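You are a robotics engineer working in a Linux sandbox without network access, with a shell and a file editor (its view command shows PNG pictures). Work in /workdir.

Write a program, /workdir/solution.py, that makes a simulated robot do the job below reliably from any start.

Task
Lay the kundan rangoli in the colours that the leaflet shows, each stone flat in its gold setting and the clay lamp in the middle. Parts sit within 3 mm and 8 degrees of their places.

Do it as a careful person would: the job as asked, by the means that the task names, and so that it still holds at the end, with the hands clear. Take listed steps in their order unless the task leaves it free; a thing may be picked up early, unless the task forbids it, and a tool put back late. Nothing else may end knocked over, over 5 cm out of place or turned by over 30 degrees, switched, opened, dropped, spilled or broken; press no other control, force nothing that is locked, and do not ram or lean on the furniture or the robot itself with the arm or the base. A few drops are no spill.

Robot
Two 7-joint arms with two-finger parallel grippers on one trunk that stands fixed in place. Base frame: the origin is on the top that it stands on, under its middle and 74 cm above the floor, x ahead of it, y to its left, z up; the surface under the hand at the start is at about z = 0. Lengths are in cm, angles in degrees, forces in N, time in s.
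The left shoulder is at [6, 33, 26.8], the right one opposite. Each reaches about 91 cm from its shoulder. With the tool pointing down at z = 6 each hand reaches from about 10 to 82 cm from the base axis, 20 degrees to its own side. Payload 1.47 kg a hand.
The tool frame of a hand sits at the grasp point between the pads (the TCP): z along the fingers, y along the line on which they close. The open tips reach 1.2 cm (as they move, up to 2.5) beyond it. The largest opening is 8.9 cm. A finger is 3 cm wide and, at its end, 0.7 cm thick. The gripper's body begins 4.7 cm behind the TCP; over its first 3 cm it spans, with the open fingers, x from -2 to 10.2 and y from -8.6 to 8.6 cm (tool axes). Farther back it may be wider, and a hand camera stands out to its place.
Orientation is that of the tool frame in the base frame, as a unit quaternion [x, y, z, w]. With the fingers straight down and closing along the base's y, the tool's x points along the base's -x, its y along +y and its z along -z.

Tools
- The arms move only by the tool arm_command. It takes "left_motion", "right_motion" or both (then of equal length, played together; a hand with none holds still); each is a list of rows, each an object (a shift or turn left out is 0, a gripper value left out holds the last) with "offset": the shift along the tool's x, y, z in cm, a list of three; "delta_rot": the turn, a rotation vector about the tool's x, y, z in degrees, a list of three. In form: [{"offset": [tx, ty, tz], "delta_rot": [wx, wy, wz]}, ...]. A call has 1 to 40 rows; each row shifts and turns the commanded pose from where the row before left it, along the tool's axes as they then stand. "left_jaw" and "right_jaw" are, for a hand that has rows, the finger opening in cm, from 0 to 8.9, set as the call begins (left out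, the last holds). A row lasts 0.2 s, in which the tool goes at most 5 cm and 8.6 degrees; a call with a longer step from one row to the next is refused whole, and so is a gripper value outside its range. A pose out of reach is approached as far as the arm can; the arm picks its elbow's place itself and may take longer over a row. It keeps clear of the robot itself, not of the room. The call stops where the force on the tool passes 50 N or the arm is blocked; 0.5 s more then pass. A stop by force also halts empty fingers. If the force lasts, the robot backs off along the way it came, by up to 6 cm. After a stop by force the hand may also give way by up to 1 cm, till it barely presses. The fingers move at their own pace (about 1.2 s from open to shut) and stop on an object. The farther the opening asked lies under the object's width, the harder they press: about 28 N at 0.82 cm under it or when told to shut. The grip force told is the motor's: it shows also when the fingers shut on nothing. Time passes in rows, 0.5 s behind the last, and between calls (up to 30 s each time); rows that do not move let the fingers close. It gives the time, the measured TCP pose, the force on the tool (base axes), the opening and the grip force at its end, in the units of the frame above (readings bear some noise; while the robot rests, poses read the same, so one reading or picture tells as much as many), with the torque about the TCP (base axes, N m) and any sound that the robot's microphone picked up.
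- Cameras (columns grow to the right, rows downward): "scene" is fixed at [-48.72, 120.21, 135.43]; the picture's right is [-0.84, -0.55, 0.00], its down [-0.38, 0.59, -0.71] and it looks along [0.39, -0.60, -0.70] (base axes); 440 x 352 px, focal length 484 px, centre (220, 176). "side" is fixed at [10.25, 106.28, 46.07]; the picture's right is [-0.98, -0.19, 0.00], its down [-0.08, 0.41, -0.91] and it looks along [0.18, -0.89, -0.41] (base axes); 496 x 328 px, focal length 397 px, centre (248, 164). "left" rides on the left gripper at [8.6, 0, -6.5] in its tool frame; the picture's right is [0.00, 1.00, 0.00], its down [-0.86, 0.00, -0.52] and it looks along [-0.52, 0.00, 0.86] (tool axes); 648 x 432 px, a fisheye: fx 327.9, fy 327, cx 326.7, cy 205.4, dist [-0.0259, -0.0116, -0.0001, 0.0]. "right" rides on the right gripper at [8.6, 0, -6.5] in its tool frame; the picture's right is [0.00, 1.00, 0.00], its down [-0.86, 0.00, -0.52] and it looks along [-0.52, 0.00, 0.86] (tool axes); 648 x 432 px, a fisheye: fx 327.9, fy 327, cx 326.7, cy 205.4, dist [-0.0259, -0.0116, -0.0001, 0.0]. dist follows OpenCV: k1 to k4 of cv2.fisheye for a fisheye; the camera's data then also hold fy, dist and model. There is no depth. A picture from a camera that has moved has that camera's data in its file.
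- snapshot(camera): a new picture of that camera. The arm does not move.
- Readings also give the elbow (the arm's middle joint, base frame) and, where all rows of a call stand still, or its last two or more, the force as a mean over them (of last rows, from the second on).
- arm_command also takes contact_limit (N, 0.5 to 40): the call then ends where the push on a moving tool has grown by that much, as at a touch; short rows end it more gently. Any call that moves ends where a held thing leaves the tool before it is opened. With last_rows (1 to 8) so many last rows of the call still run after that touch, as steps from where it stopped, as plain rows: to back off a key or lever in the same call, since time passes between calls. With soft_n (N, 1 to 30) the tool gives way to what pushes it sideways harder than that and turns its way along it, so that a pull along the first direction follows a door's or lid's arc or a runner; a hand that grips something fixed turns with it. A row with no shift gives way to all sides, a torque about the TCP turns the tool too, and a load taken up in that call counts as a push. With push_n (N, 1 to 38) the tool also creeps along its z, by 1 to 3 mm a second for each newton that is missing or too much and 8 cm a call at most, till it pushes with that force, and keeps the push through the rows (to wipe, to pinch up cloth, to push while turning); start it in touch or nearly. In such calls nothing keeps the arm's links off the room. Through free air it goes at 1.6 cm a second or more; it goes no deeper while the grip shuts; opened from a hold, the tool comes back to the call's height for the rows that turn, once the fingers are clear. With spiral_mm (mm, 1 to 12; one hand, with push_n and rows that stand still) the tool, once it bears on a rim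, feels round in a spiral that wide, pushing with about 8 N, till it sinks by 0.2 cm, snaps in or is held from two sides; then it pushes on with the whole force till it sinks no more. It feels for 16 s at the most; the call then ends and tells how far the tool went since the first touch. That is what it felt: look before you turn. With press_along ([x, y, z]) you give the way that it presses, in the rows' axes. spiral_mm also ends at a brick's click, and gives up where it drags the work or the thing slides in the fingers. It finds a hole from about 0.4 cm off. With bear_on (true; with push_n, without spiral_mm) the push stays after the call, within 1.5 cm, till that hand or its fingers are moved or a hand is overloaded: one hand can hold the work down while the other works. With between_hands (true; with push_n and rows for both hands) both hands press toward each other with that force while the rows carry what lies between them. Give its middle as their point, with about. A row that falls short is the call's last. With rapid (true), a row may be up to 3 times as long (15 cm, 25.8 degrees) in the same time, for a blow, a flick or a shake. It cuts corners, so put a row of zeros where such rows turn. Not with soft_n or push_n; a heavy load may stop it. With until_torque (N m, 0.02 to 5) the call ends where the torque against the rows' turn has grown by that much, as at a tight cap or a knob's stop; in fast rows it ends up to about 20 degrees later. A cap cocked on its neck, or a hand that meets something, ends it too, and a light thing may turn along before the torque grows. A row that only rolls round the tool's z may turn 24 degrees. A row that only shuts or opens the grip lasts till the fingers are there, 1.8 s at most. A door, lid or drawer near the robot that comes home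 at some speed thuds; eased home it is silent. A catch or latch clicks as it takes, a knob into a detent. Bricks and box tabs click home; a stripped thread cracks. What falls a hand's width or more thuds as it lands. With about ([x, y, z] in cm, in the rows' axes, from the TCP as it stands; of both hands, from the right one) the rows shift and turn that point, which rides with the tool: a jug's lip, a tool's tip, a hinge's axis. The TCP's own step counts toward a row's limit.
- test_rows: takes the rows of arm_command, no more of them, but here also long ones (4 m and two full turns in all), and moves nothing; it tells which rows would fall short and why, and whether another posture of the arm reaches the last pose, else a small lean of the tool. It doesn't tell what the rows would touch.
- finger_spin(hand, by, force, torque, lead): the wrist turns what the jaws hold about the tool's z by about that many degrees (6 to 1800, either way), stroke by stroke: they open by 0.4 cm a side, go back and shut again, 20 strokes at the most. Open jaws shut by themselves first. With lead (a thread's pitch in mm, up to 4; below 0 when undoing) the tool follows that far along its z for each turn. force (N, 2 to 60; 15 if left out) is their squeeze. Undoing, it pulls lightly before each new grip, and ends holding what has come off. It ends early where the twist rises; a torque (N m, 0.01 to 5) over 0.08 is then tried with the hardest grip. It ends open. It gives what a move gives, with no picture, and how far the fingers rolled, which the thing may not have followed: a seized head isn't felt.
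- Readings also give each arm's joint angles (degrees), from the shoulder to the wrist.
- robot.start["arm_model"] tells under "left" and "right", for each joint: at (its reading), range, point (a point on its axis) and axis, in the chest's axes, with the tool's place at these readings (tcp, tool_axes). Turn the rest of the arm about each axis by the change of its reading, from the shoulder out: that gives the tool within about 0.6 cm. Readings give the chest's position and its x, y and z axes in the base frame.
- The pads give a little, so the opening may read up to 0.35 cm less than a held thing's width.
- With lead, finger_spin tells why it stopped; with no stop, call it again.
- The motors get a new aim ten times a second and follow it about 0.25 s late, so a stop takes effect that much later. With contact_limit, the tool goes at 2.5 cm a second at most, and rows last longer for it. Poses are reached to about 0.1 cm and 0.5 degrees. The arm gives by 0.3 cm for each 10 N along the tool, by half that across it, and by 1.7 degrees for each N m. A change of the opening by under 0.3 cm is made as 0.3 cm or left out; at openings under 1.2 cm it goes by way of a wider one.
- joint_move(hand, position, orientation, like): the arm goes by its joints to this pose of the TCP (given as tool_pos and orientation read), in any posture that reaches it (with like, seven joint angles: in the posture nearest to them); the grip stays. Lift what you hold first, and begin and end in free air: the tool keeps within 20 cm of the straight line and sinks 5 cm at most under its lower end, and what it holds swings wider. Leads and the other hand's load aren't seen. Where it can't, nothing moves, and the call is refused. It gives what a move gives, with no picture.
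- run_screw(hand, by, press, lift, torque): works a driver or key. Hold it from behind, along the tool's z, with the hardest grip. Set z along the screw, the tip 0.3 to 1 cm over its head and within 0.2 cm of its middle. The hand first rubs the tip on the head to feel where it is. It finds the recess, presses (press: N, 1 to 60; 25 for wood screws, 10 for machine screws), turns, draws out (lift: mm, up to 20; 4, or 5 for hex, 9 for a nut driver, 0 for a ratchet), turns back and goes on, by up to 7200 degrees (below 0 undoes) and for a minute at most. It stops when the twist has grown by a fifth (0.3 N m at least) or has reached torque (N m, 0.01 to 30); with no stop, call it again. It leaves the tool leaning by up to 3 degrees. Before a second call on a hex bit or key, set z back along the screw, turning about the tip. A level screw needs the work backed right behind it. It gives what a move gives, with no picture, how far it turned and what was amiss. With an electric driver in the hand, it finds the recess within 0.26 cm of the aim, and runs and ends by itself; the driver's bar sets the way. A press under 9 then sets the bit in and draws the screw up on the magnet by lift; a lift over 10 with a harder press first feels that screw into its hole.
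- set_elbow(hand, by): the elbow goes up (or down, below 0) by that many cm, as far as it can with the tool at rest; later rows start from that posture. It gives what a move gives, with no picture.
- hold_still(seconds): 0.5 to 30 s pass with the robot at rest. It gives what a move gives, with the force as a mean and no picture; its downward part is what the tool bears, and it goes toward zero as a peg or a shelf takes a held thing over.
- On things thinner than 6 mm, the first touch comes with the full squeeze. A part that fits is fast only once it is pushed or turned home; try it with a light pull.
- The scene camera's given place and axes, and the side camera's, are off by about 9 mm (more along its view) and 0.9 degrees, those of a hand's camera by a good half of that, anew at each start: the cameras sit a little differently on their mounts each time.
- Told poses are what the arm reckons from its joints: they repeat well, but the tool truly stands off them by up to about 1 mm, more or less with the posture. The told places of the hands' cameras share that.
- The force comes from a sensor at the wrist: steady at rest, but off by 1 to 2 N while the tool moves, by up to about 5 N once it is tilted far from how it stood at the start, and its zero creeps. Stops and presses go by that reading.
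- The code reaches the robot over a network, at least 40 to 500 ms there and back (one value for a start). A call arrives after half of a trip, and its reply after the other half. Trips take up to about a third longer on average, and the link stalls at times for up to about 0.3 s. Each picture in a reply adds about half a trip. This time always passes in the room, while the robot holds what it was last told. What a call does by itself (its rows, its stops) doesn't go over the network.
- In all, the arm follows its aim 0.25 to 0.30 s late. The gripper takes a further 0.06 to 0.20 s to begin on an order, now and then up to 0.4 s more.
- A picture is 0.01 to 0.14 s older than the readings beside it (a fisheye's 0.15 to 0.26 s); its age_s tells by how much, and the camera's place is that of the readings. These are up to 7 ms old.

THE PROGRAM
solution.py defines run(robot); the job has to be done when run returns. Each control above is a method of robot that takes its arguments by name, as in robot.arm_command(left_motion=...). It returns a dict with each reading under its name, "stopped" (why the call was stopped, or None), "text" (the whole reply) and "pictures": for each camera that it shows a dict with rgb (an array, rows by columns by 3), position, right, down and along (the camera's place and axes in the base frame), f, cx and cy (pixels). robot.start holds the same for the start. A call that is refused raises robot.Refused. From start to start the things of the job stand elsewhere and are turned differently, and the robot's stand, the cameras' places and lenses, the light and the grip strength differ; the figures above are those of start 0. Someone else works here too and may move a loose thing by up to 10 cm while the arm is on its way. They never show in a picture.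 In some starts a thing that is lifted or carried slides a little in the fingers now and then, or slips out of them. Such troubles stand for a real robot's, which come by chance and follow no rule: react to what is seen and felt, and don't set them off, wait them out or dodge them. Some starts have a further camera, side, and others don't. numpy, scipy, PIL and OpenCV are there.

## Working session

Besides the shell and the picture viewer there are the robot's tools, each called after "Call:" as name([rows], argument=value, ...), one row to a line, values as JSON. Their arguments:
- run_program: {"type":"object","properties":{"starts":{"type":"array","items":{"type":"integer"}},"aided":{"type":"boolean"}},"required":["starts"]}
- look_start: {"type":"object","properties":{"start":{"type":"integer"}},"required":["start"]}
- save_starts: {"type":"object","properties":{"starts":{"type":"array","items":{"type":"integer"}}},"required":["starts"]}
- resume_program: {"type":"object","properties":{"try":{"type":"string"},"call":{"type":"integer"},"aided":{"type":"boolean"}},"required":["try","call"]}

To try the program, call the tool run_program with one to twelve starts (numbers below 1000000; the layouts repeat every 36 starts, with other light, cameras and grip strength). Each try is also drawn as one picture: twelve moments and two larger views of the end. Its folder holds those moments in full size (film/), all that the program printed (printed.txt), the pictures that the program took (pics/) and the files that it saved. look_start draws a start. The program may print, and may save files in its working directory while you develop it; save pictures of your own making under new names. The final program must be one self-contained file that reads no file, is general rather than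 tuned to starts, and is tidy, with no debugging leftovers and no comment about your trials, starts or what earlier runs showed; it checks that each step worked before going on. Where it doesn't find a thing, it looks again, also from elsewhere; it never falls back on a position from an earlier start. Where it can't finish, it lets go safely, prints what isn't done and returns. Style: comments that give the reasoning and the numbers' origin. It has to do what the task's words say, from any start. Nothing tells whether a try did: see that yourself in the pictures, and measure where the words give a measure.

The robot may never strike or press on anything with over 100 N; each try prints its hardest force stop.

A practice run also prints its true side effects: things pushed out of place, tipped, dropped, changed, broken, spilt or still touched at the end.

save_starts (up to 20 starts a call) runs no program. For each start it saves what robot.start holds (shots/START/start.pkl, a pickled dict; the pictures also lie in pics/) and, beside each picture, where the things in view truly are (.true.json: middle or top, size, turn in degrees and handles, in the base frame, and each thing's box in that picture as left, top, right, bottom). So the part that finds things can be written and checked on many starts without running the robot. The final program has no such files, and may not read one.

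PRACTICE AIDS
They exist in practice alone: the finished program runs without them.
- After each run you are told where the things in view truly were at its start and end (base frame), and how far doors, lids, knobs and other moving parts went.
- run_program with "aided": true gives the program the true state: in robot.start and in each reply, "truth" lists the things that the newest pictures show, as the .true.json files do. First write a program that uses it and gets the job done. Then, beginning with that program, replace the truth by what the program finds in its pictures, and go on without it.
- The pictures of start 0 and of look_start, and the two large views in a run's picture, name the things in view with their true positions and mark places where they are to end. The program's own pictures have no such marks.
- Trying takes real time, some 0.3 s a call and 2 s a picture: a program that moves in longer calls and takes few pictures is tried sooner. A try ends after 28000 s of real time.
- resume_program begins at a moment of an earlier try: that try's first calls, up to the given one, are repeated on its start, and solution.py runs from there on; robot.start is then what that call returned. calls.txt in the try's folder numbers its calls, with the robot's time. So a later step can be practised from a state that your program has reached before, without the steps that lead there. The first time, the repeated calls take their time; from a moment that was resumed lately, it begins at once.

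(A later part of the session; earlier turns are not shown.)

```bash
cd /workdir && cat src/p1_kin.py src/p2_room.py
```

```text
"""Lays the kundan rangoli.

First both hand cameras are calibrated on the plate's dots, each setting's colour is read off the
leaflet, and the table is looked over. Then, in the leaflet's order (lamp, drops, diamonds,
octagons), each part is measured from close by, taken by two parallel walls, lined up over its
setting in a picture that shows both, and lowered till it touches the plate. A part that lies
askew or is hard to get at is first put down on the open mat. Each step is checked by sight, by
touch or by the fingers' opening; after a setback, the part is looked for and taken anew.

Lengths are in cm, angles in degrees, forces in N. Poses are 4 x 4 matrices, in the base frame
unless said otherwise. Costs only rank choices; one unit is about one degree of needless lean.
"""
import time
from collections import namedtuple
from functools import cache, cached_property
from itertools import islice, product

import cv2
import numpy as np
from scipy.spatial import ConvexHull
from scipy.spatial.transform import Rotation

HANDS = ("left", "right")
UP = np.array([0.0, 0.0, 1.0])


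def other_than(hand):
    return HANDS[1 - HANDS.index(hand)]


def unit(v):
    v = np.asarray(v, float)
    return v / np.linalg.norm(v, axis=-1, keepdims=True)


def turn(axis, degrees):
    """Rotation matrices about the x, y or z axis; degrees may be an array."""
    a = np.radians(np.asarray(degrees, float))
    i = "xyz".index(axis)
    j, k = (i + 1) % 3, (i + 2) % 3
    R = np.zeros(a.shape + (3, 3))
    R[..., i, i] = 1
    R[..., j, j] = R[..., k, k] = np.cos(a)
    R[..., k, j] = np.sin(a)
    R[..., j, k] = -np.sin(a)
    return R


def frame(R=np.eye(3), p=(0, 0, 0)):
    """4 x 4 poses from rotations and places; either may be a stack."""
    R, p = np.asarray(R, float), np.asarray(p, float)
    T = np.zeros(np.broadcast_shapes(R.shape[:-2], p.shape[:-1]) + (4, 4))
    T[..., :3, :3], T[..., :3, 3], T[..., 3, 3] = R, p, 1
    return T


def inverse(T):
    R = np.swapaxes(T[..., :3, :3], -1, -2)
    return frame(R, -(R @ T[..., :3, 3:])[..., 0])


def carry(T, points):
    """Points (n, 3) given in the frames T, in the frame that T is given in."""
    return points @ np.swapaxes(T[..., :3, :3], -1, -2) + T[..., None, :3, 3]


def shifted(T, by):
    T = np.array(T)
    T[..., :3, 3] += by
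    return T


def twist(x):
    """Pose from a shift (cm) and a rotation vector (degrees)."""
    return frame(Rotation.from_rotvec(x[3:6], degrees=True).as_matrix(), x[:3])


def angle_of(R):
    return np.degrees(np.arccos(np.clip((np.trace(R[..., :3, :3], axis1=-2, axis2=-1) - 1) / 2, -1, 1)))


def tilt_of(T):
    return np.degrees(np.arccos(np.clip(T[..., 2, 2], -1, 1)))


def wrap(degrees, period=360.0):
    return (degrees + period / 2) % period - period / 2


def pointing_down(p, yaw=0.0, pitch=0.0):
    """Tool pose with the fingers down. At yaw 0 the camera is on the robot's side; a positive
    pitch raises the camera and turns its view toward the vertical."""
    return frame(turn("z", yaw) @ np.diag([-1.0, 1, -1]) @ turn("y", pitch), p)


# ---------------------------------------------------------------------------------------------
# Kinematics. The figures are arm_model's, turned back to all joints at zero (arm straight up),
# from the right shoulder. The left arm is the right one's mirror image at equal readings.
# ---------------------------------------------------------------------------------------------
SHOULDER = np.array([6.0, -33.0, 26.8])
ELBOW = np.array([5.25, 0, 29.3])
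WRIST = np.array([-2.5, 0, 63.55])
FLANGE = np.array([-10.1, 0, 73.25])
TOOL_AT_ZERO = frame(np.diag([-1.0, -1, 1]), [-10.1, 0, 88.23])
PIVOTS = [np.zeros(3)] * 3 + [ELBOW, WRIST, WRIST, FLANGE]
# Joints 4 and 6 are kept to one side of straight: through there, joint_move often finds no way.
Q_MIN = np.array([-175.0, -116, -175, 25, -175, 5, -175])
Q_MAX = np.array([175.0, 118, 175, 181, 175, 178, 175])
MIRROR = np.diag([1.0, -1, 1, 1])


def mirrored(hand, T):
    return MIRROR @ T @ MIRROR if hand == "left" else T


def joint_frame(j, degrees):
    R = turn("zy"[j % 2], degrees)
    return frame(R, PIVOTS[j] - R @ PIVOTS[j])


def link_frames(q):
    """Frames of the right arm's column, its seven links and its tool, for readings (..., 7)."""
    q = np.asarray(q, float)
    frames = [frame(p=np.broadcast_to(SHOULDER, q.shape[:-1] + (3,)))]
    for j in range(7):
        frames.append(frames[-1] @ joint_frame(j, q[..., j]))
    return frames + [frames[-1] @ TOOL_AT_ZERO]


def tool_pose(hand, q):
    return mirrored(hand, link_frames(q)[-1])


def elbow_heights(q):
    """The elbow's height, how far that is over the tool, and how far it is under the highest that
    a swivel about the line from shoulder to wrist would give."""
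    frames = link_frames(q)
    elbow, wrist = (carry(frames[k], p[None])[..., 0, :] - SHOULDER for k, p in ((3, ELBOW), (5, WRIST)))
    line = unit(wrist)
    spoke = elbow - line * (elbow * line).sum(-1, keepdims=True)
    highest = np.linalg.norm(spoke, axis=-1) * np.linalg.norm(line[..., :2], axis=-1)
    height = elbow[..., 2] + SHOULDER[2]
    return height, height - frames[-1][..., 2, 3], highest - spoke[..., 2]


def postures(hand, poses, step=10.0):
    """Joint angles that reach the tool poses (n, 4, 4), and the index of the pose of each.

    The last joint is stepped through its range. That fixes the wrist; its distance from the
    shoulder fixes the elbow, and the arm's swivel follows from joints 5 and 6 being square."""
    q7 = np.arange(-170.0, 170.1, step)
    link6 = (mirrored(hand, poses) @ inverse(TOOL_AT_ZERO))[:, None] @ joint_frame(6, -q7)
    index = np.repeat(np.arange(len(poses)), len(q7))
    q7, link6 = np.tile(q7, len(poses)), link6.reshape(-1, 4, 4)
    reach = link6[:, :3, :3] @ WRIST + link6[:, :3, 3] - SHOULDER
    upper, fore = np.linalg.norm(ELBOW), np.linalg.norm(WRIST - ELBOW)
    bend = ((reach ** 2).sum(1) - upper ** 2 - fore ** 2) / (2 * upper * fore)
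    straight = np.arctan2(ELBOW[0], ELBOW[2]) - np.arctan2(*(WRIST - ELBOW)[::2])
    q4 = np.degrees(np.arccos(np.clip(bend, -1, 1)) + straight)
    R4 = turn("y", q4)
    line, line0 = unit(reach), unit(ELBOW + R4 @ (WRIST - ELBOW))
    square0 = np.cross([0, 1.0, 0], line0)
    axis6 = link6[:, :3, 1]
    along = (axis6 * line).sum(1)
    across = np.sqrt(np.maximum(1 - along ** 2, 1e-9))
    e1 = (axis6 - along[:, None] * line) / across[:, None]
    cos = -along * (R4[:, :, 2] * line0).sum(1) / (across * (R4[:, :, 2] * square0).sum(1))
    exists = (np.abs(bend) < 1) & (np.abs(cos) < 1)
    sin = np.sqrt(np.maximum(1 - cos ** 2, 0))
    found = []
    for swivel in (1, -1):
        square = cos[:, None] * e1 + swivel * sin[:, None] * np.cross(line, e1)
        R3 = (np.stack([line, square, np.cross(line, square)], 2)
              @ np.stack([line0, square0, np.cross(line0, square0)], 1))
        R56 = np.swapaxes(R3 @ R4, 1, 2) @ link6[:, :3, :3]
        q5 = np.degrees(np.arctan2(-R56[:, 0, 1], R56[:, 1, 1]))
        q6 = np.degrees(np.arctan2(-R56[:, 2, 0], R56[:, 2, 2]))
        for s in (1, -1):
            q1 = np.degrees(np.arctan2(s * R3[:, 1, 2], s * R3[:, 0, 2]))
            q3 = np.degrees(np.arctan2(s * R3[:, 2, 1], -s * R3[:, 2, 0]))
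            found.append(np.stack([q1, s * tilt_of(R3), q3, q4, q5, q6, q7], 1))
    q = np.concatenate(found)
    keep = np.tile(exists, 4) & (joint_slack(q) > 0)
    return q[keep], np.tile(index, 4)[keep]


def joint_slack(q):
    return np.minimum(q - Q_MIN, Q_MAX - q).min(-1)


def follow(hand, q, poses):
    """Where the joints (n, 7) go when the tool moves on to poses close by with the least joint
    motion, as it does under arm_command. Also returns how far (cm) each pose is missed."""
    goal, q = mirrored(hand, poses), np.array(q, float)
    lever = 20.0  # cm of miss that one radian of turn counts for
    for _ in range(7):
        frames = link_frames(q)
        tool = frames[-1]
        spin = Rotation.from_matrix(goal[..., :3, :3] @ np.swapaxes(tool[..., :3, :3], -1, -2))
        miss = np.concatenate([goal[..., :3, 3] - tool[..., :3, 3], lever * spin.as_rotvec()], -1)
        size = np.linalg.norm(miss, axis=-1)
        if size.max() < 0.02:
            break
        columns = []
        for j in range(7):
            axis = frames[j][..., :3, 2 - j % 2]
            arm = tool[..., :3, 3] - carry(frames[j], PIVOTS[j][None])[..., 0, :]
            columns.append(np.concatenate([np.cross(axis, arm), lever * axis], -1))
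        J = np.stack(columns, -1)
        Jt = np.swapaxes(J, -1, -2)
        miss *= np.minimum(1, 4 / np.maximum(size, 1e-9))[..., None]
        q += np.degrees(Jt @ np.linalg.solve(J @ Jt + 0.3 * np.eye(6), miss[..., None]))[..., 0]
    return q, size


# ---------------------------------------------------------------------------------------------
# Shapes of the robot and the room, as balls and distance functions. The robot keeps clear only
# of itself, and the wall on the right is within reach of the elbow.
# ---------------------------------------------------------------------------------------------
def balls(capsules, spacing=0.8):
    """Rows (x, y, z, radius) along capsules (end, end, radius), spaced by a share of the radius."""
    rows = []
    for a, b, r in capsules:
        n = int(np.ceil(np.linalg.norm(np.subtract(b, a)) / (spacing * r))) + 1
        rows += [(*p, r) for p in np.linspace(a, b, n)]
    return np.array(rows)


# Outlines of the links as the cameras show them, in the frame of the arm straight up.
LINK_BALLS = [balls(c) for c in (
    [((0, 0, -24), (0, 0, -12), 4.7), ((-7, -1.5, -24), (-7, 1.5, -24), 2.0), ((0, 0, -25), (0, 0, -25), 6.3),
     ((0, 0, -20), (0, 0, -20), 5.8), ((0, 0, -16), (0, 0, -16), 5.2)],
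    [((0, 0, -8.5), (0, 0, 0), 4.7), ((0, 3.5, 0), (0, 6, 0), 4.8)],
    [((0, 8.5, 0), (0, 8.5, 12), 4.8), ((0, 5, 12), (0, 0, 12), 4.8), ((0, 0, 15), (0, 0, 18), 4.5)],
    [((1.5, 0, 21), (5.25, 0, 29.3), 4.5), ((5.25, -3, 29.3), (5.25, -6, 29.3), 4.4)],
    [((5.25, -8, 29.3), (-2.5, -8, 39), 4.3), ((-2.5, -4, 39), (-2.5, 0, 39.5), 4.4),
     ((-2.5, 0, 43), (-2.5, 0, 46), 4.1)],
    [((-2.5, 0, 49), (-2.5, 0, 51), 4.0), ((-2.5, -3, 54), (-2.5, -6.5, 63.55), 3.7)],
    [((-2.5, -3.5, 63.55), (-2.5, 2, 63.55), 4.0), ((-6, 0, 63.55), (-6, 0, 63.55), 4.0),
     ((-10.1, 0, 62), (-10.1, 0, 71), 4.1)],
)]
LINK_OF_BALL = np.concatenate([[k] * len(b) for k, b in enumerate(LINK_BALLS)])
LINK_RADII = np.concatenate([b[:, 3] for b in LINK_BALLS])
# The camera mast between the arms: foot, bracket, pole.
MAST_BALLS = balls([((0, 0, 0), (0, 0, 5), 4.5), ((6, 0, 10), (-8, 0, 10), 3.0),
                    ((0, 0, 12), (-17, 0, 80), 2.5), ((-12, 0, 92), (0, 0, 100), 7.0)])
# What the robot's own check adds to the gripper, opposite the camera.
BACK_OF_HAND = balls([((-4.2, 0, -7), (-4.2, 0, -14), 3.0)])
WIDEST = 8.9
FINGER_WIDTH = 3.0


def tip_reach(opening):
    """How far the finger tips stand beyond the TCP: they swing on 5.5 cm links."""
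    return 2.5 - 5.5 + np.sqrt(5.5 ** 2 - (opening / 2 - 0.9) ** 2)


@cache
def body_balls(opening):
    """The gripper behind its fingers, in the tool frame: wrist, housing, camera and knuckles."""
    parts = [((0, 0, -10), (0, 0, -15), 4.2), ((0, -4, -16), (0, 4, -16), 1.8),
             ((-4.2, 0, -9), (-4.2, 0, -12), 1.8), ((0, -3.5, -7), (0, 3.5, -7), 2.3),
             ((9.3, 0, -7.8), (9.3, 0, -7.8), 2.3), ((8, 0, -9), (3.7, 0, -12), 1.1)]
    for s in (1, -1):
        knuckle = (0, s * (4.8 + opening / 3), -3.45 - 0.35 * opening)
        parts += [((0, s * (opening / 2 + 1.3), tip_reach(opening) - 5.2), knuckle, 1.3),
                  (knuckle, (0, s * 4.5, -9), 1.3)]
    return balls(parts, 1.0)


def finger_points(opening):
    """Points on the last 3 cm of both fingers, which thicken from 0.7 cm at their ends."""
    across = np.linspace(-FINGER_WIDTH / 2, FINGER_WIDTH / 2, 7)
    return np.array([(x, s * (opening / 2 + out), tip_reach(opening) - up) for x in across for s in (1, -1)
                     for out, up in ((0, 0), (0.7, 0), (0, 1), (0.85, 1), (1.0, 2), (1.15, 3))])


def hand_balls(opening):
    y, z = opening / 2, tip_reach(opening)
    fingers = [((x, s * (y + 0.4), z - 0.6), (x, s * (y + 0.7), z - 4), 0.9) for x in (-0.9, 0.9) for s in (1, -1)]
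    return np.vstack([body_balls(opening), balls(fingers, 1.3)])


def arm_points(hand, q):
    """Centres of the link balls, and the tool's pose, in the base frame."""
    frames = link_frames(q)
    points = np.concatenate([carry(T, b[:, :3]) for T, b in zip(frames, LINK_BALLS)], -2)
    return points * ([1, -1, 1] if hand == "left" else 1), mirrored(hand, frames[-1])


def gaps(points, radii, others, other_radii):
    """Smallest gap from each ball (..., n) to the other balls (..., m)."""
    square = ((points ** 2).sum(-1)[..., None] + (others ** 2).sum(-1)[..., None, :]
              - 2 * points @ np.swapaxes(others, -1, -2))
    return (np.sqrt(np.maximum(square, 0)) - other_radii).min(-1) - radii


def outside(excess):
    """Distance to a box or wedge, from the distances to its faces (last axis)."""
    return np.linalg.norm(np.maximum(excess, 0), axis=-1) + np.minimum(excess.max(-1), 0)


def to_cylinder(P, centre, radius, top):
    return outside(np.stack([np.linalg.norm(P[..., :2] - centre, axis=-1) - radius, P[..., 2] - top], -1))


def to_columns(P):
    return to_cylinder(np.abs(P), np.abs(SHOULDER[:2]), 4.7, SHOULDER[2])


def to_feet(tools, opening):
    """How far the finger tips are from a bulge round each column's foot, which the robot keeps
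    them out of (mapped with test_rows to 0.4 cm)."""
    P = carry(tools, np.array([[0, s * (opening / 2 + 0.35), tip_reach(opening) - 1.0] for s in (1, -1)]))
    x, y, z = P[..., 0] - np.clip(P[..., 0], 3.5, 7.65), np.abs(P[..., 1]) - 33.0, P[..., 2] - 5.6
    return np.sqrt(x * x + y * y + z * z).min(-1) - 8.6


# Measured by touch and with the calibrated hand cameras.
LEAFLET_SLOPE = np.radians(60.0)
LEAFLET_SIZE = (42.0, 29.7)  # A3
MAT_TOP = 0.9
PLATE_TOP, PLATE_RADIUS = 1.86, 14.5
RIM_HEIGHT = 0.3  # of the gold settings


class Room:
    """The plate and what stands round it, all square to the robot's base. The offsets from the
    plate tell where to look, and what to keep clear of until measure_room and read_leaflet have
    found where things are."""

    def __init__(self, plate):
        self.plate = plate
        x, y = plate[:2, 3]
        self.right_wall, self.front_wall = y - 69.0, x + 38.5
        self.leaflet_foot = np.array([x + 18.4, y])  # the middle of the sheet's lower edge
        self.mat = [x - 15.5, x + 16.5, y - 41.0, y + 41.0]  # x from, x to, y from, y to

    def to_walls(self, P):
        return np.minimum(P[..., 1] - self.right_wall, self.front_wall - P[..., 0])

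    def to_leaflet(self, P):
        """The sheet and the prop behind it, taken as one wedge up to the wall."""
        x, y, z = P[..., 0] - self.leaflet_foot[0], P[..., 1] - self.leaflet_foot[1], P[..., 2]
        face = np.maximum(z * np.cos(LEAFLET_SLOPE) - x * np.sin(LEAFLET_SLOPE),
                          z - LEAFLET_SIZE[1] * np.sin(LEAFLET_SLOPE) - 0.5)
        return outside(np.stack([face, np.abs(y) - LEAFLET_SIZE[0] / 2], -1))

    def to_mat(self, P):
        x0, x1, y0, y1 = self.mat
        return outside(np.stack([np.abs(P[..., 0] - (x0 + x1) / 2) - (x1 - x0) / 2,
                                 np.abs(P[..., 1] - (y0 + y1) / 2) - (y1 - y0) / 2,
                                 P[..., 2] - MAT_TOP], -1))

    def to_ground(self, P, rims=RIM_HEIGHT):
        """Distance to whatever a part can lie on: table, mat, plate and the arms' flanges."""
        return np.minimum.reduce([
            P[..., 2], self.to_mat(P), to_cylinder(P, self.plate[:2, 3], PLATE_RADIUS, PLATE_TOP + rims),
            to_cylinder(np.abs(P), np.abs(SHOULDER[:2]), 6.3, 1.2)])

    def level_at(self, place):
        """Height of the ground under a point."""
        if np.linalg.norm(place[:2] - self.plate[:2, 3]) < PLATE_RADIUS:
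            return PLATE_TOP
        return MAT_TOP if self.to_mat(place * [1, 1, 0]) < 0 else 0.0

    def on_table(self, place):
        """The table ends 7 cm behind the robot's middle and 60 cm to the left of the plate's."""
        return place[0] > -7.5 and place[1] < self.plate[1, 3] + 62 and self.to_walls(place) > 0

    def in_sight(self, eyes, target, margin=2.0):
        """Whether neither the leaflet nor the mast nor an arm's column hides the target."""
        P = np.linspace(eyes, np.broadcast_to(target, eyes.shape), 40, axis=-2)
        clear = np.minimum.reduce([self.to_leaflet(P), gaps(P, 0, MAST_BALLS[:, :3], MAST_BALLS[:, 3]), to_columns(P)])
        return clear.min(-1) > np.clip(clear[..., -1] - 0.3, 0, margin)


OVER_PARTS = 6.5  # 1.8 cm over the highest thing, the lamp's wick on the plate
SQUEEZE = 0.7     # of the arm's margins may be given up where nothing else reaches
# Unless the elbow ends well over the tool, joint_move keeps to the posture asked only if the elbow
# sinks little and is about as high as it can be. Otherwise it goes to another, heedless of the room.
ELBOW_OVER, ELBOW_PLAY = 12.0, 2.5


class Space:
    """Clearance of one arm while the other stands still. Each figure has its safety margin taken
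    off, so that anything over 0 is free. load: a ball round what the hand holds, or None."""

    def __init__(self, room, hand, other_q, opening, load=None):
        self.room, self.hand, self.opening = room, hand, opening
        self.gripper = hand_balls(opening) if load is None else np.vstack([hand_balls(opening), load])
        self.hull = np.vstack([body_balls(opening), BACK_OF_HAND])
        points, tool = arm_points(other_than(hand), other_q)
        wide = hand_balls(WIDEST)
        self.others = np.vstack([points, carry(tool, wide[:, :3])])
        self.other_radii = np.concatenate([LINK_RADII, wide[:, 3]])

    def headroom(self, tools):
        """How far the whole hand is over whatever lies on the table."""
        return (carry(tools, self.gripper[:, :3])[..., 2] - self.gripper[:, 3]).min(-1) - OVER_PARTS

    def way_down(self, tools):
        """Chains (..., 3, 4, 4) that come down on the tool poses from over all parts: first along
        the fingers, which keeps clear of tall things, and then as steeply as they fit. The steep
        bit is higher than a stone, except under the bulge of a column's foot."""
        across, ahead = tools[..., :3, 1], tools[..., :3, 2]
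        up = UP - across * across[..., 2:]
        lack = np.maximum(0.8 - self.headroom(tools), 0)[..., None]
        steep = np.where(to_feet(tools, self.opening) < 1.6, 0.4, 2.8)[..., None]
        near = shifted(tools, up * np.minimum(lack, steep) / np.maximum(up[..., 2:], 0.4))
        far = shifted(near, ahead * np.maximum(lack - steep, 0) / np.minimum(ahead[..., 2:], -0.4))
        return np.stack([far, near, tools], -3)

    def hand_gaps(self, tools):
        """The margins go by how well each thing is known: the walls to 1 cm, the leaflet to 3 mm."""
        P, r = carry(tools, self.gripper[:, :3]), self.gripper[:, 3]
        return np.concatenate([
            self.room.to_walls(P) - r - 2.0, self.room.to_leaflet(P) - r - 0.7,
            gaps(P, r, MAST_BALLS[:, :3], MAST_BALLS[:, 3]) - 0.7, to_columns(P) - r - 1.5,
            gaps(P, r, self.others, self.other_radii) - 1.5, to_feet(tools, self.opening)[..., None] - 0.15], -1)

    def arm_gaps(self, q):
        """One figure for each pair of a ball and a thing that it has to keep clear of."""
        points, tools = arm_points(self.hand, q)

        def links(first, last):
            pick = (LINK_OF_BALL >= first) & (LINK_OF_BALL <= last)
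            return points[..., pick, :], LINK_RADII[pick]
        P, r = links(1, 6)
        hand = carry(tools, self.hull[:, :3]), self.hull[:, 3]
        _, over, under = elbow_heights(q)
        return np.concatenate([
            self.room.to_walls(P) - r - 3.0, self.room.to_leaflet(P) - r - 2.0, P[..., 2] - r - OVER_PARTS,
            gaps(P, r, MAST_BALLS[:, :3], MAST_BALLS[:, 3]) - 2.0, gaps(P, r, self.others, self.other_radii) - 3.0,
            # Much nearer to itself than this, the arm refuses to go (by test_rows).
            gaps(*links(5, 6), *links(0, 2)) - 3.2, gaps(*links(4, 4), *links(0, 1)) - 0.5,
            gaps(*hand, *links(0, 1)) - 2.1, gaps(*hand, *links(2, 4)) - 1.2, self.hand_gaps(tools),
            3 * np.maximum(over - ELBOW_OVER, ELBOW_PLAY - under)[..., None]], -1)

    def of_arm(self, q):
        return self.arm_gaps(q).min(-1)

    def floor(self, start, goal):
        """The least gaps on a way. An end that is itself inside a margin may be left or reached at
        that depth, but only by the ball and the thing concerned; and a low elbow may take its time
        to come up."""
        ends = self.arm_gaps(np.array([start, goal])).min(0) - 0.2
        floor = np.minimum(ends, np.clip(ends.min(), -SQUEEZE, 0))
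        floor[-1] = min(floor[-1], -3 * elbow_heights(start)[2])
        return floor

    def passable(self, a, b, floor, slack=0.0):
        q = np.linspace(a, b, int((np.abs(b - a) * JOINT_LEVERS).sum() / 170) + 3)  # steps of 3 cm
        return self.headroom(tool_pose(self.hand, q)).min() >= -slack and (self.arm_gaps(q) >= floor - slack).all()

    def route(self, start, goal, floor, rng):
        """Postures to go through, straight, or over a raised middle, or by two trees grown together."""
        if self.passable(start, goal, floor):
            return [goal]
        for lift in (2, 5, 10, 18):
            middle = (start + goal) / 2
            ends = tool_pose(self.hand, np.array([start, goal]))
            over = tool_pose(self.hand, middle)
            over[2, 3] = ends[:, 2, 3].mean() + lift
            middle = follow(self.hand, middle, over)[0]
            if joint_slack(middle) > 5 and self.passable(start, middle, floor) and self.passable(middle, goal, floor):
                return [middle, goal]
        trees = [[[start]], [[goal]]]
        for attempt in range(600):
            grown, other = trees[attempt % 2], trees[1 - attempt % 2]
            spread = 8 + attempt / 5
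            aim = start + rng.random() * (goal - start) + rng.normal(0, spread, 7)
            branch = min(grown, key=lambda path: effort(path[-1], aim))
            step = branch[-1] + (aim - branch[-1]) * min(1, 60 / effort(branch[-1], aim))
            step = np.clip(step, Q_MIN + 8, Q_MAX - 8)
            if not self.passable(branch[-1], step, floor):
                continue
            grown.append(branch + [step])
            meeting = min(other, key=lambda path: effort(path[-1], step))
            if self.passable(step, meeting[-1], floor):
                path = grown[-1] + meeting[::-1]
                return self.shortened(path if attempt % 2 == 0 else path[::-1], floor)
        return None

    def shortened(self, path, floor):
        kept, i = [], 0
        while i < len(path) - 1:
            i = next(j for j in range(len(path) - 1, i, -1)
                     if j == i + 1 or self.passable(path[i], path[j], floor))
            kept.append(path[i])
        return kept


# How far (cm) each joint is from the farthest thing that it swings, roughly.
JOINT_LEVERS = np.array([60.0, 60, 50, 50, 28, 28, 10])


def effort(a, b):
    return np.sqrt((((b - a) * JOINT_LEVERS / 60) ** 2).sum(-1))


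def awkwardness(q):
    """Cost of a posture: best with the elbow up and bent, the wrist straight, no joint near its end,
    and the arm not turned in past the mast, where the way is narrow."""
    return (25 * (1 - np.cos(np.radians(q[..., 1]))) + np.abs(q[..., 2]) / 8 + np.abs(q[..., 4]) / 8
            + np.maximum(55 - q[..., 3], 0) / 2 + 2 * np.maximum(15 - joint_slack(q), 0)
            + np.maximum(q[..., 0] - 95, 0))
```

```bash
cd /workdir && cat src/p6_arms.py src/p7_grasp.py
```

```text
# ---------------------------------------------------------------------------------------------
# Moving and looking. One arm works while the other is parked. Between places an arm goes by its
# joints, high over the parts; near them it goes in straight lines and stops at a touch.
# ---------------------------------------------------------------------------------------------
class Setback(Exception):
    """A step did not work; what it was about is looked at afresh."""


TROUBLES = Setback, ValueError, IndexError, cv2.error  # the others from a fit with nothing to go on
CAMERA_AT, CAMERA_TILT = np.array([8.6, 0, -6.5]), 31.2  # in the tool's frame, by the robot's data
PARKED = np.array([0.0, -20, 0, 85, 0, 50])  # joints 1 to 6: upright, the hand 50 cm over the table
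STILL = {"offset": [0.0, 0.0, 0.0]}


def rows_between(start, goal, stride):
    """Rows of arm_command for a straight line, with strides of at most that many cm. A row may
    turn by 8.6 degrees, and 32 rows leave room for some more in a call of 40."""
    spin = Rotation.from_matrix(start[:3, :3].T @ goal[:3, :3]).as_rotvec(degrees=True)
    way = start[:3, :3].T @ (goal[:3, 3] - start[:3, 3])
    n = int(min(32, max(np.linalg.norm(way) / stride, np.linalg.norm(spin) / 8) + 1))
    return [{"offset": Rotation.from_rotvec(-k * spin / n, degrees=True).apply(way / n).tolist(),
             "delta_rot": (spin / n).tolist()} for k in range(n)]


class Arms:
    def __init__(self, robot):
        self.robot, self.now = robot, robot.start
        # Until the plate is found, a room straight ahead keeps the hands off the table's far half.
        self.room = Room(frame(p=[30, 0, PLATE_TOP]))
        self.lens = {hand: Lens() for hand in HANDS}
        self.mounts = {hand: [] for hand in HANDS}
        self.load = {hand: None for hand in HANDS}  # balls round what a hand holds
        self.parked = set()
        self.rng = np.random.default_rng(0)

    def tool(self, hand):
        return frame(Rotation.from_quat(self.now[hand + "_orientation"]).as_matrix(), self.now[hand + "_tool_pos"])

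    def joints(self, hand):
        return np.array(self.now[hand + "_joint angles"])

    def opening(self, hand):
        return self.now[hand + "_grip_width"]

    def space(self, hand, opening=None, load=None):
        """For plans, the other arm is taken as parked: it will be before this one moves."""
        other = other_than(hand)
        other_q = self.joints(other) if other in self.parked else np.append(PARKED, 0)
        return Space(self.room, hand, other_q, opening or self.opening(hand), self.load[hand] if load is None else load)

    def command(self, hand, rows, jaw=None, **options):
        """Returns whether the call was stopped."""
        if jaw is not None:
            options[hand + "_jaw"] = float(np.clip(jaw, 0, WIDEST))
        try:
            self.now = self.robot.arm_command(**{hand + "_motion": rows}, **options)
        except self.robot.Refused as refusal:
            raise Setback(f"a move was refused: {refusal}") from None
        self.parked.discard(hand)
        return self.now["stopped"] is not None

    def line(self, hand, goal, start=None, stride=2.5, jaw=None, **options):
        start = self.tool(hand) if start is None else start
        return self.command(hand, rows_between(start, goal, stride), jaw, **options)

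    def rise(self, hand, jaw=None):
        """Back up till the hand is over everything; with jaw, the fingers go there first."""
        space, rows = self.space(hand, jaw), [STILL] * 6 * (jaw is not None)
        for held_back in range(4):
            tool = start = self.tool(hand)
            if held_back:
                # Right at a column the robot refuses even to go up, but not to go outward.
                column = SHOULDER * [1, -np.sign(tool[1, 3]), 0]
                start = shifted(tool, unit((tool[:3, 3] - column) * [1, 1, 0]) + 0.7 * UP)
                rows = rows_between(tool, start, 0.5)
            far, near, _ = space.way_down(start)
            if far[2, 3] - tool[2, 3] > 0.5:
                rows = rows + rows_between(start, near, 0.6) + rows_between(near, far, 2.0)
            if not rows or self.command(hand, rows, jaw) or space.headroom(self.tool(hand)) > 0:
                return

    def travel(self, hand, goal):
        """To a posture by the joints, with the other arm out of the way."""
        self.park(other_than(hand))
        self.by_joints(hand, goal)

    def by_joints(self, hand, goal):
        """Along a checked route; a new one is planned if the arm does not keep to it."""
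        space = Space(self.room, hand, self.joints(other_than(hand)), self.opening(hand), self.load[hand])
        self.parked.discard(hand)
        for _ in range(4):
            self.rise(hand)
            floor = space.floor(self.joints(hand), goal)
            path = space.route(self.joints(hand), goal, floor, self.rng)
            if path and all(self.swing(hand, q, space, floor) for q in path):
                reached, asked = arm_points(hand, np.array([self.joints(hand), goal]))[0][:, LINK_OF_BALL > 2]
                if np.linalg.norm(reached - asked, axis=1).max() < 6:  # the robot raises a low elbow a little
                    return
        raise Setback("no free way for the arm")

    def swing(self, hand, q, space, floor, splits=4):
        """One straight move in joint space; tells whether it was made. Where the tool swings far
        out or down, or the elbow sinks, the robot refuses or goes to another posture. Such a move
        is made in parts, which keep to the same checked way."""
        start = self.joints(hand)
        if not space.passable(start, q, floor, 1.0):  # it seldom ends a move more than 1 cm off
            return False
        way = tool_pose(hand, np.linspace(start, q, 12))
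        places = way[:, :3, 3]
        bow = gaps(places, 0, np.linspace(places[0], places[-1], 30), 0).max()
        sag = places[[0, -1], 2].min() - places[:, 2].min()
        heights, over, _ = elbow_heights(np.array([start, q]))
        gentle = over[1] > ELBOW_OVER or heights[0] - heights[1] < ELBOW_PLAY
        if splits == 0 or (bow < 15 and sag < 3.5 and gentle):  # joint_move allows 20 and 5
            try:
                self.now = self.robot.joint_move(
                    hand=hand, position=places[-1].tolist(), like=q.tolist(),
                    orientation=Rotation.from_matrix(way[-1, :3, :3]).as_quat().tolist())
                if np.linalg.norm(self.tool(hand)[:3, 3] - places[-1]) > 1.0:
                    raise Setback(f"the arm did not arrive: {self.now['stopped']}")
                return True
            except self.robot.Refused:
                if splits == 0:
                    return False
        return all(self.swing(hand, part, space, floor, splits - 1) for part in ((start + q) / 2, q))

    def park(self, hand):
        if hand not in self.parked:
            self.by_joints(hand, np.append(PARKED, np.clip(self.joints(hand)[6], -160, 160)))
            self.parked.add(hand)

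    def posture_for(self, hand, chains, costs, space, start=None):
        """The best of some chains (n, k, 4, 4) of tool poses: the first is reached by the joints,
        the others follow in straight lines. Returns (cost, index, first posture), or None."""
        start = self.joints(hand) if start is None else start
        usable = np.flatnonzero((space.headroom(chains[:, 0]) > 0.3) & (space.hand_gaps(chains).min((1, 2)) > 0))
        q, index = postures(hand, chains[usable, 0], 8)
        index = usable[index]
        total = costs[index] + awkwardness(q) + 0.12 * effort(start, q)
        order, best = np.argsort(total)[:4000], None
        for batch in (order[i:i + 80] for i in range(0, len(order), 80)):
            if best and best[0] < total[batch[0]]:
                break
            end = q[batch]
            free = np.minimum(space.of_arm(end), joint_slack(end) - 5)
            for k in range(1, chains.shape[1]):
                if free.max() > -SQUEEZE:
                    end, miss = follow(hand, end, chains[index[batch], k])
                    free = np.minimum.reduce([free, space.of_arm(end), joint_slack(end) - 5, 5 - 30 * miss])
            tightness = 5 * np.maximum(2.5 - free, 0) + 100 * np.maximum(-free, 0)
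            score = np.where(free > -SQUEEZE, total[batch] + tightness, np.inf)
            if score.min() < (best[0] if best else np.inf):
                best = score.min(), index[batch[score.argmin()]], q[batch[score.argmin()]]
        return best

    def look(self, hand):
        """A view from where the hand is. Its tool is the tool's pose, worked out from the camera's:
        that is told without noise."""
        time.sleep(0.15)  # the picture is up to 0.26 s old, and the arm has only just come to rest
        view = View(self.robot.snapshot(camera=hand)["pictures"][hand], self.lens[hand])
        mounts = self.mounts[hand]
        if len(mounts) < 8:
            mounts.append(inverse(self.tool(hand)) @ view.told)
        mount = np.mean(mounts, 0)
        view.tool = view.told @ inverse(frame(Rotation.from_matrix(mount[:3, :3]).as_matrix(), mount[:3, 3]))
        return view

    def vantage(self, hand, target, eyes, aside=38):
        """The best posture that has the camera at one of the eyes and the target well in view:
        at most aside degrees off the picture's middle, and clear of the fingers in its lower part."""
        eyes = eyes[self.room.in_sight(eyes, target)]
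        turns = pointing_down(np.zeros(3), *np.meshgrid(np.arange(0, 360, 20), [-30, -15, 0, 12, 25])).reshape(-1, 4, 4)
        tools = frame(turns[:, :3, :3], eyes[:, None] - turns[:, :3, :3] @ CAMERA_AT).reshape(-1, 4, 4)
        x, y, z = (carry(inverse(tools), target[None])[:, 0] - CAMERA_AT).T
        down = np.degrees(np.arctan2(-x, z)) - CAMERA_TILT
        side = np.degrees(np.arctan2(np.abs(y), np.hypot(x, z)))
        good = (side < aside) & (down > -min(aside, 21)) & (down < 4)
        costs = (side + 180 - tilt_of(tools)) / 8
        return self.posture_for(hand, tools[good, None], costs[good], self.space(hand))

    def look_at(self, hand, target, eyes, aside=38):
        """A view of the target from one of the eyes, or None if the arm reaches none of them."""
        best = self.vantage(hand, target, eyes, aside)
        if best is None:
            return None
        self.travel(hand, best[2])
        return self.look(hand)


def eyes_round(target, out, up, directions=range(0, 360, 30)):
    """Places for the camera, out from and up over the target."""
    return target + turn("z", list(directions)) @ [out, 0, up]


# ---------------------------------------------------------------------------------------------
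# Grasps. The fingers close on a pair of parallel faces, which squares the part up. Pinched by
# its corners, a glossy stone would shoot out.
# ---------------------------------------------------------------------------------------------
class Part:
    def __init__(self, tint, place, seen_from):
        self.tint, self.shape = tint, SHAPE_OF[tint]
        self.place, self.seen_from = place, seen_from  # its middle, and from how far that was taken
        self.pose = None     # once it is measured closely
        self.face = None     # the one it lies level on; 0 is its underside
        self.setting = None  # once it is laid
        self.sightings = 1
        self.setbacks = 0
        self.failed = []     # tool poses of the grasps that came to nothing

    def __str__(self):
        return f"{self.tint} {self.shape.name}"

    def lies_at(self, pose, face):
        self.pose, self.face, self.place, self.seen_from = pose, face, centre_of(self.shape, pose), 0.0

    def failures(self, tool):
        """How often a grasp like this one has failed; 20 degrees off, it counts as another."""
        return sum(max(1 - angle_of(change) / 20, 0) * (np.linalg.norm(change[:3, 3]) < 3)
                   for change in (inverse(failed) @ tool for failed in self.failed))

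    def may_show_as(self, tint, place):
        """Whether a sighting may be this part. Two parts' middles are about 2.8 cm apart or more;
        the lamp and shaded sides show false tints."""
        if tint == self.tint or (self.shape is LAMP and tint in ("orange", "yellow", "red")):
            return np.linalg.norm(place - self.place) < 2.8
        return self.pose is not None and not self.setting and self.distance(place) < 0.2

    def distance(self, P):
        """At most the distance to points; an unmeasured part counts as a cylinder round its place."""
        if self.pose is None:
            return to_cylinder(P, self.place[:2], self.shape.radius + 0.3, self.place[2] + 1.7)
        planes = self.shape.planes @ inverse(self.pose)
        return (P @ planes[:, :3].T + planes[:, 3]).max(-1)


class Setting:
    def __init__(self, shape, radius, direction, tint):
        self.shape, self.tint, self.direction = shape, tint, direction
        # The poses on the plate in which a part sits in it.
        self.seats = frame(turn("z", direction)) @ frame(shape.turns[::2 if shape is LAMP else 1], [radius, 0, 0])


def hand_room(tools, openings, room, others):
    """How far the hand is from the ground and from other parts, at each of the tool poses."""
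    ground, parts = np.full(len(tools), 9.0), np.full(len(tools), 9.0)
    for opening in openings:
        shape = np.vstack([np.pad(finger_points(opening), ((0, 0), (0, 1))), body_balls(opening)])
        P, r = carry(tools, shape[:, :3]), shape[:, 3]
        ground = np.minimum(ground, (room.to_ground(P) - 1.15 * r).min(-1))
        for part in others:
            near = np.linalg.norm(P - part.place, axis=-1) - r < part.shape.radius + 2.5
            distances = np.full(near.shape, 9.0)
            distances[near] = part.distance(P[near])
            parts = np.minimum(parts, (distances - r).min(-1))
    return ground, parts


def squared_up(grip, held):
    """A part's pose in the tool's frame once the fingers have closed on it."""
    across, middle = held[:3, :3] @ grip.across, carry(held, grip.patch).mean(0)
    spin = Rotation.align_vectors([[0, np.sign(across[1]), 0]], [across])[0].as_matrix()
    return frame(spin, middle * [1, 0, 1] - spin @ middle) @ held


SPARE = 0.55  # between each pad and the part on the way down
Grasp = namedtuple("Grasp", "tool opening grip cost")


def grasps_of(part, room, others, straight):
    """Ways to take a part without touching anything else. With straight, only those from which it
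    can go into a setting: nearly upright, and with the finger tips higher than the rims."""
    # The hand's lean, and how far the finger tips reach beyond the patch's middle.
    pitches = (0, -8, 8, -16, 16) if straight else np.arange(-40, 57, 8)
    depths = (0.7, 0.25, 0.05, -0.2) if straight else (0.9, 0.55, 0.25, 0, -0.2, -0.4, -0.6, -0.9)
    choices = (1, -1), pitches, (0, -0.9, 0.9), depths
    side, pitch, offset, depth = np.array(list(product(*choices))).T
    least = 0.05 if room.level_at(part.place) == PLATE_TOP else 0.15  # the rims cover little of the plate
    found = []
    for grip in part.shape.grips:
        normal, middle = part.pose[:3, :3] @ grip.across, carry(part.pose, grip.patch).mean(0)
        slope = np.degrees(np.arcsin(np.clip(normal[2], -1, 1)))
        # The fingers may close up to 24 degrees off the faces' normal: the part gives way.
        for give in (0,) if straight else (0, -12, 12, -24, 24):
            roll = slope + give
            if abs(roll) > 37:
                continue
            across = np.append(unit(normal[:2]) * np.cos(np.radians(roll)), np.sin(np.radians(roll)))
            down = unit(across * across[2] - UP)
            opening = 2 * np.abs((carry(part.pose, part.shape.corners) - middle) @ across).max() + 2 * SPARE
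            R = np.stack([np.cross(across, down), across, down], 1) @ turn("z", 90 - 90 * side) @ turn("y", pitch)
            ahead = depth - tip_reach(grip.width)
            tools = frame(R, middle + R[..., 0] * offset[:, None] + R[..., 2] * ahead[:, None])
            held = inverse(tools) @ part.pose
            P = carry(held, grip.patch)
            covered = np.mean((np.abs(P[..., 0]) < FINGER_WIDTH / 2) & (P[..., 2] < tip_reach(grip.width)), -1)
            tips = carry(inverse(held), finger_points(grip.width))[..., 2].min(-1)
            ground, parts = hand_room(tools, (opening, grip.width), room, others)
            good = (covered > 0.35) & (tips > RIM_HEIGHT + 0.15) if straight else covered > 0.2
            # Best is an upright hand that covers the patch, with 8 mm to other parts and 5 to the ground.
            costs = (np.abs(pitch) * (0.8 if straight else 0.15) + 0.2 * abs(roll) + 0.9 * abs(give)
                     + 5 * np.abs(offset) + 40 * (1 - covered) + 300 * np.maximum(0.4 - covered, 0)
                     + 25 * np.maximum(0.8 - parts, 0) + 25 * np.maximum(0.5 - ground, 0))
            costs = np.where(good & (ground > least) & (parts > 0.15), costs, np.inf)
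            # The best depth of each is enough.
            best = np.arange(0, len(costs), len(depths)) + costs.reshape(-1, len(depths)).argmin(1)
            found += [Grasp(tools[k], round(opening, 1), grip, costs[k]) for k in best if costs[k] < np.inf]
    return found


SHUT, PUSH = 0.2, 5.0  # the opening for a push, and its length


def pushes_of(part, room, others):
    """Ways to push a part along level ground with the back of a shut finger: the tool poses to
    begin at, the shifts from there, and their costs."""
    choices = range(0, 360, 15), (90, -90), range(-40, 57, 8), (0, -0.5, 0.5)
    direction, side, pitch, offset = np.array(list(product(*choices))).T
    ahead, across, _ = np.moveaxis(turn("z", direction), -1, 0)
    corners = carry(part.pose, part.shape.corners)
    tools = pointing_down(np.zeros(3), direction + side, pitch)
    tips = carry(tools, finger_points(SHUT))
    lowest = tips[..., 2].min(1, keepdims=True)
    pushing = np.maximum(lowest + 1.3 - tips[..., 2], 0)[..., None]  # what is as low as a stone's wall
    behind = ((corners - part.place) @ ahead.T).min(0) - 1.0 - SPARE
    places = part.place + behind[:, None] * ahead + offset[:, None] * across - (tips * pushing).sum(1) / pushing.sum(1)
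    tools[:, :3, 3] = np.hstack([places[:, :2], corners[:, 2].min() + 0.35 - lowest])
    shifts, good = PUSH * ahead, np.ones(len(tools), bool)
    for share in np.linspace(0, 1, 4):
        ground, parts = hand_room(shifted(tools, share * shifts), [SHUT], room, others)
        body = corners + share * shifts[:, None]
        clear = np.min([room.to_ground(body), *(other.distance(body) for other in others)], (0, 2))
        good &= (ground > 0.15) & (parts > 0.15) & (clear > -0.15)
    ends = part.place + shifts
    good &= [room.on_table(end - [3, -3, 0]) for end in ends]
    # The hand fits best ahead of the columns, and 9 cm or more from them and the leaflet.
    space = np.min([to_columns(ends), room.to_leaflet(ends), room.to_walls(ends), ends[:, 0] / 2 + 3], 0)
    costs = 30 * np.maximum(9 - space, 0) + 0.3 * np.abs(pitch) + 15 * np.abs(offset)
    return tools[good], shifts[good], costs[good]


def in_hand(part, grasp):
    return squared_up(grasp.grip, inverse(grasp.tool) @ part.pose)


PITCHES, ROLLS = np.mgrid[-40:57:4, -42:43:6].reshape(2, -1)
LEANS = pointing_down(np.zeros(3)) @ frame(turn("x", ROLLS) @ turn("y", PITCHES))
RELEASE = 1.2  # by how much the fingers open to let go


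def righting(shape, grip, held):
    """How to lean the tool to put a held part down so that it ends more upright, and a cost.

    By where its weight lies, a stone let go within 58 degrees of upright falls onto its underside,
    and one within 20 degrees of edgewise rolls onto a wall. A stone on its crown cannot be turned
    upright at once, so it is laid on a wall first."""
    downs = -(LEANS @ held)[:, 2, :3]
    faces = np.swapaxes(shape.turns @ shape.faces.T, 1, 2)
    off = np.degrees(np.arccos(np.clip((faces @ downs.T).max(0), -1, 1)))
    slant = np.maximum(off[0] - 82, 0)
    costs = np.minimum.reduce([off[0] + np.maximum(off[0] - 20, 0) + 10 * np.maximum(off[0] - 46, 0),
                               220 + 2 * slant + 8 * np.maximum(slant - 20, 0) + off[2:].min(0), 450 + 3 * off[1]])
    # The part has to touch down before the hand does, with room left for the fingers to open.
    body = body_balls(grip.width + RELEASE)
    lowest = np.minimum(carry(LEANS, finger_points(grip.width + RELEASE))[..., 2].min(-1),
                        (carry(LEANS, body[:, :3])[..., 2] - body[:, 3]).min(-1) - 0.5)
    lead = lowest - carry(LEANS @ held, shape.corners)[..., 2].min(-1)
    costs += 0.25 * np.abs(PITCHES) + 0.6 * np.abs(ROLLS) + 200 * np.maximum(0.25 - lead, 0)
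    return LEANS[costs.argmin(), :3, :3], costs.min()


def load_of(shape, held):
    corners = shape.corners[::len(shape.corners) // 60 + 1]
    return np.pad(carry(held, corners), ((0, 0), (0, 1)), constant_values=0.1)


def slide_in_hand(view, tint, held, spread):
    """How a view shows a held part to differ from its pose in the tool's frame (cm and degrees,
    along and about the tool's axes), and the fit's score. spread: how freely each may change."""
    shape = SHAPE_OF[tint]

    def change(T):
        now = inverse(view.tool) @ T
        spin = Rotation.from_matrix(now[:3, :3] @ held[:3, :3].T).as_rotvec(degrees=True)
        return np.append(centre_of(shape, now) - centre_of(shape, held), spin)
    pose, score = fit_outline([view], tint, view.tool @ held, lambda T: change(T) / spread, (4, 2.5), PLATE_FLOOR)
    return change(pose), score
```

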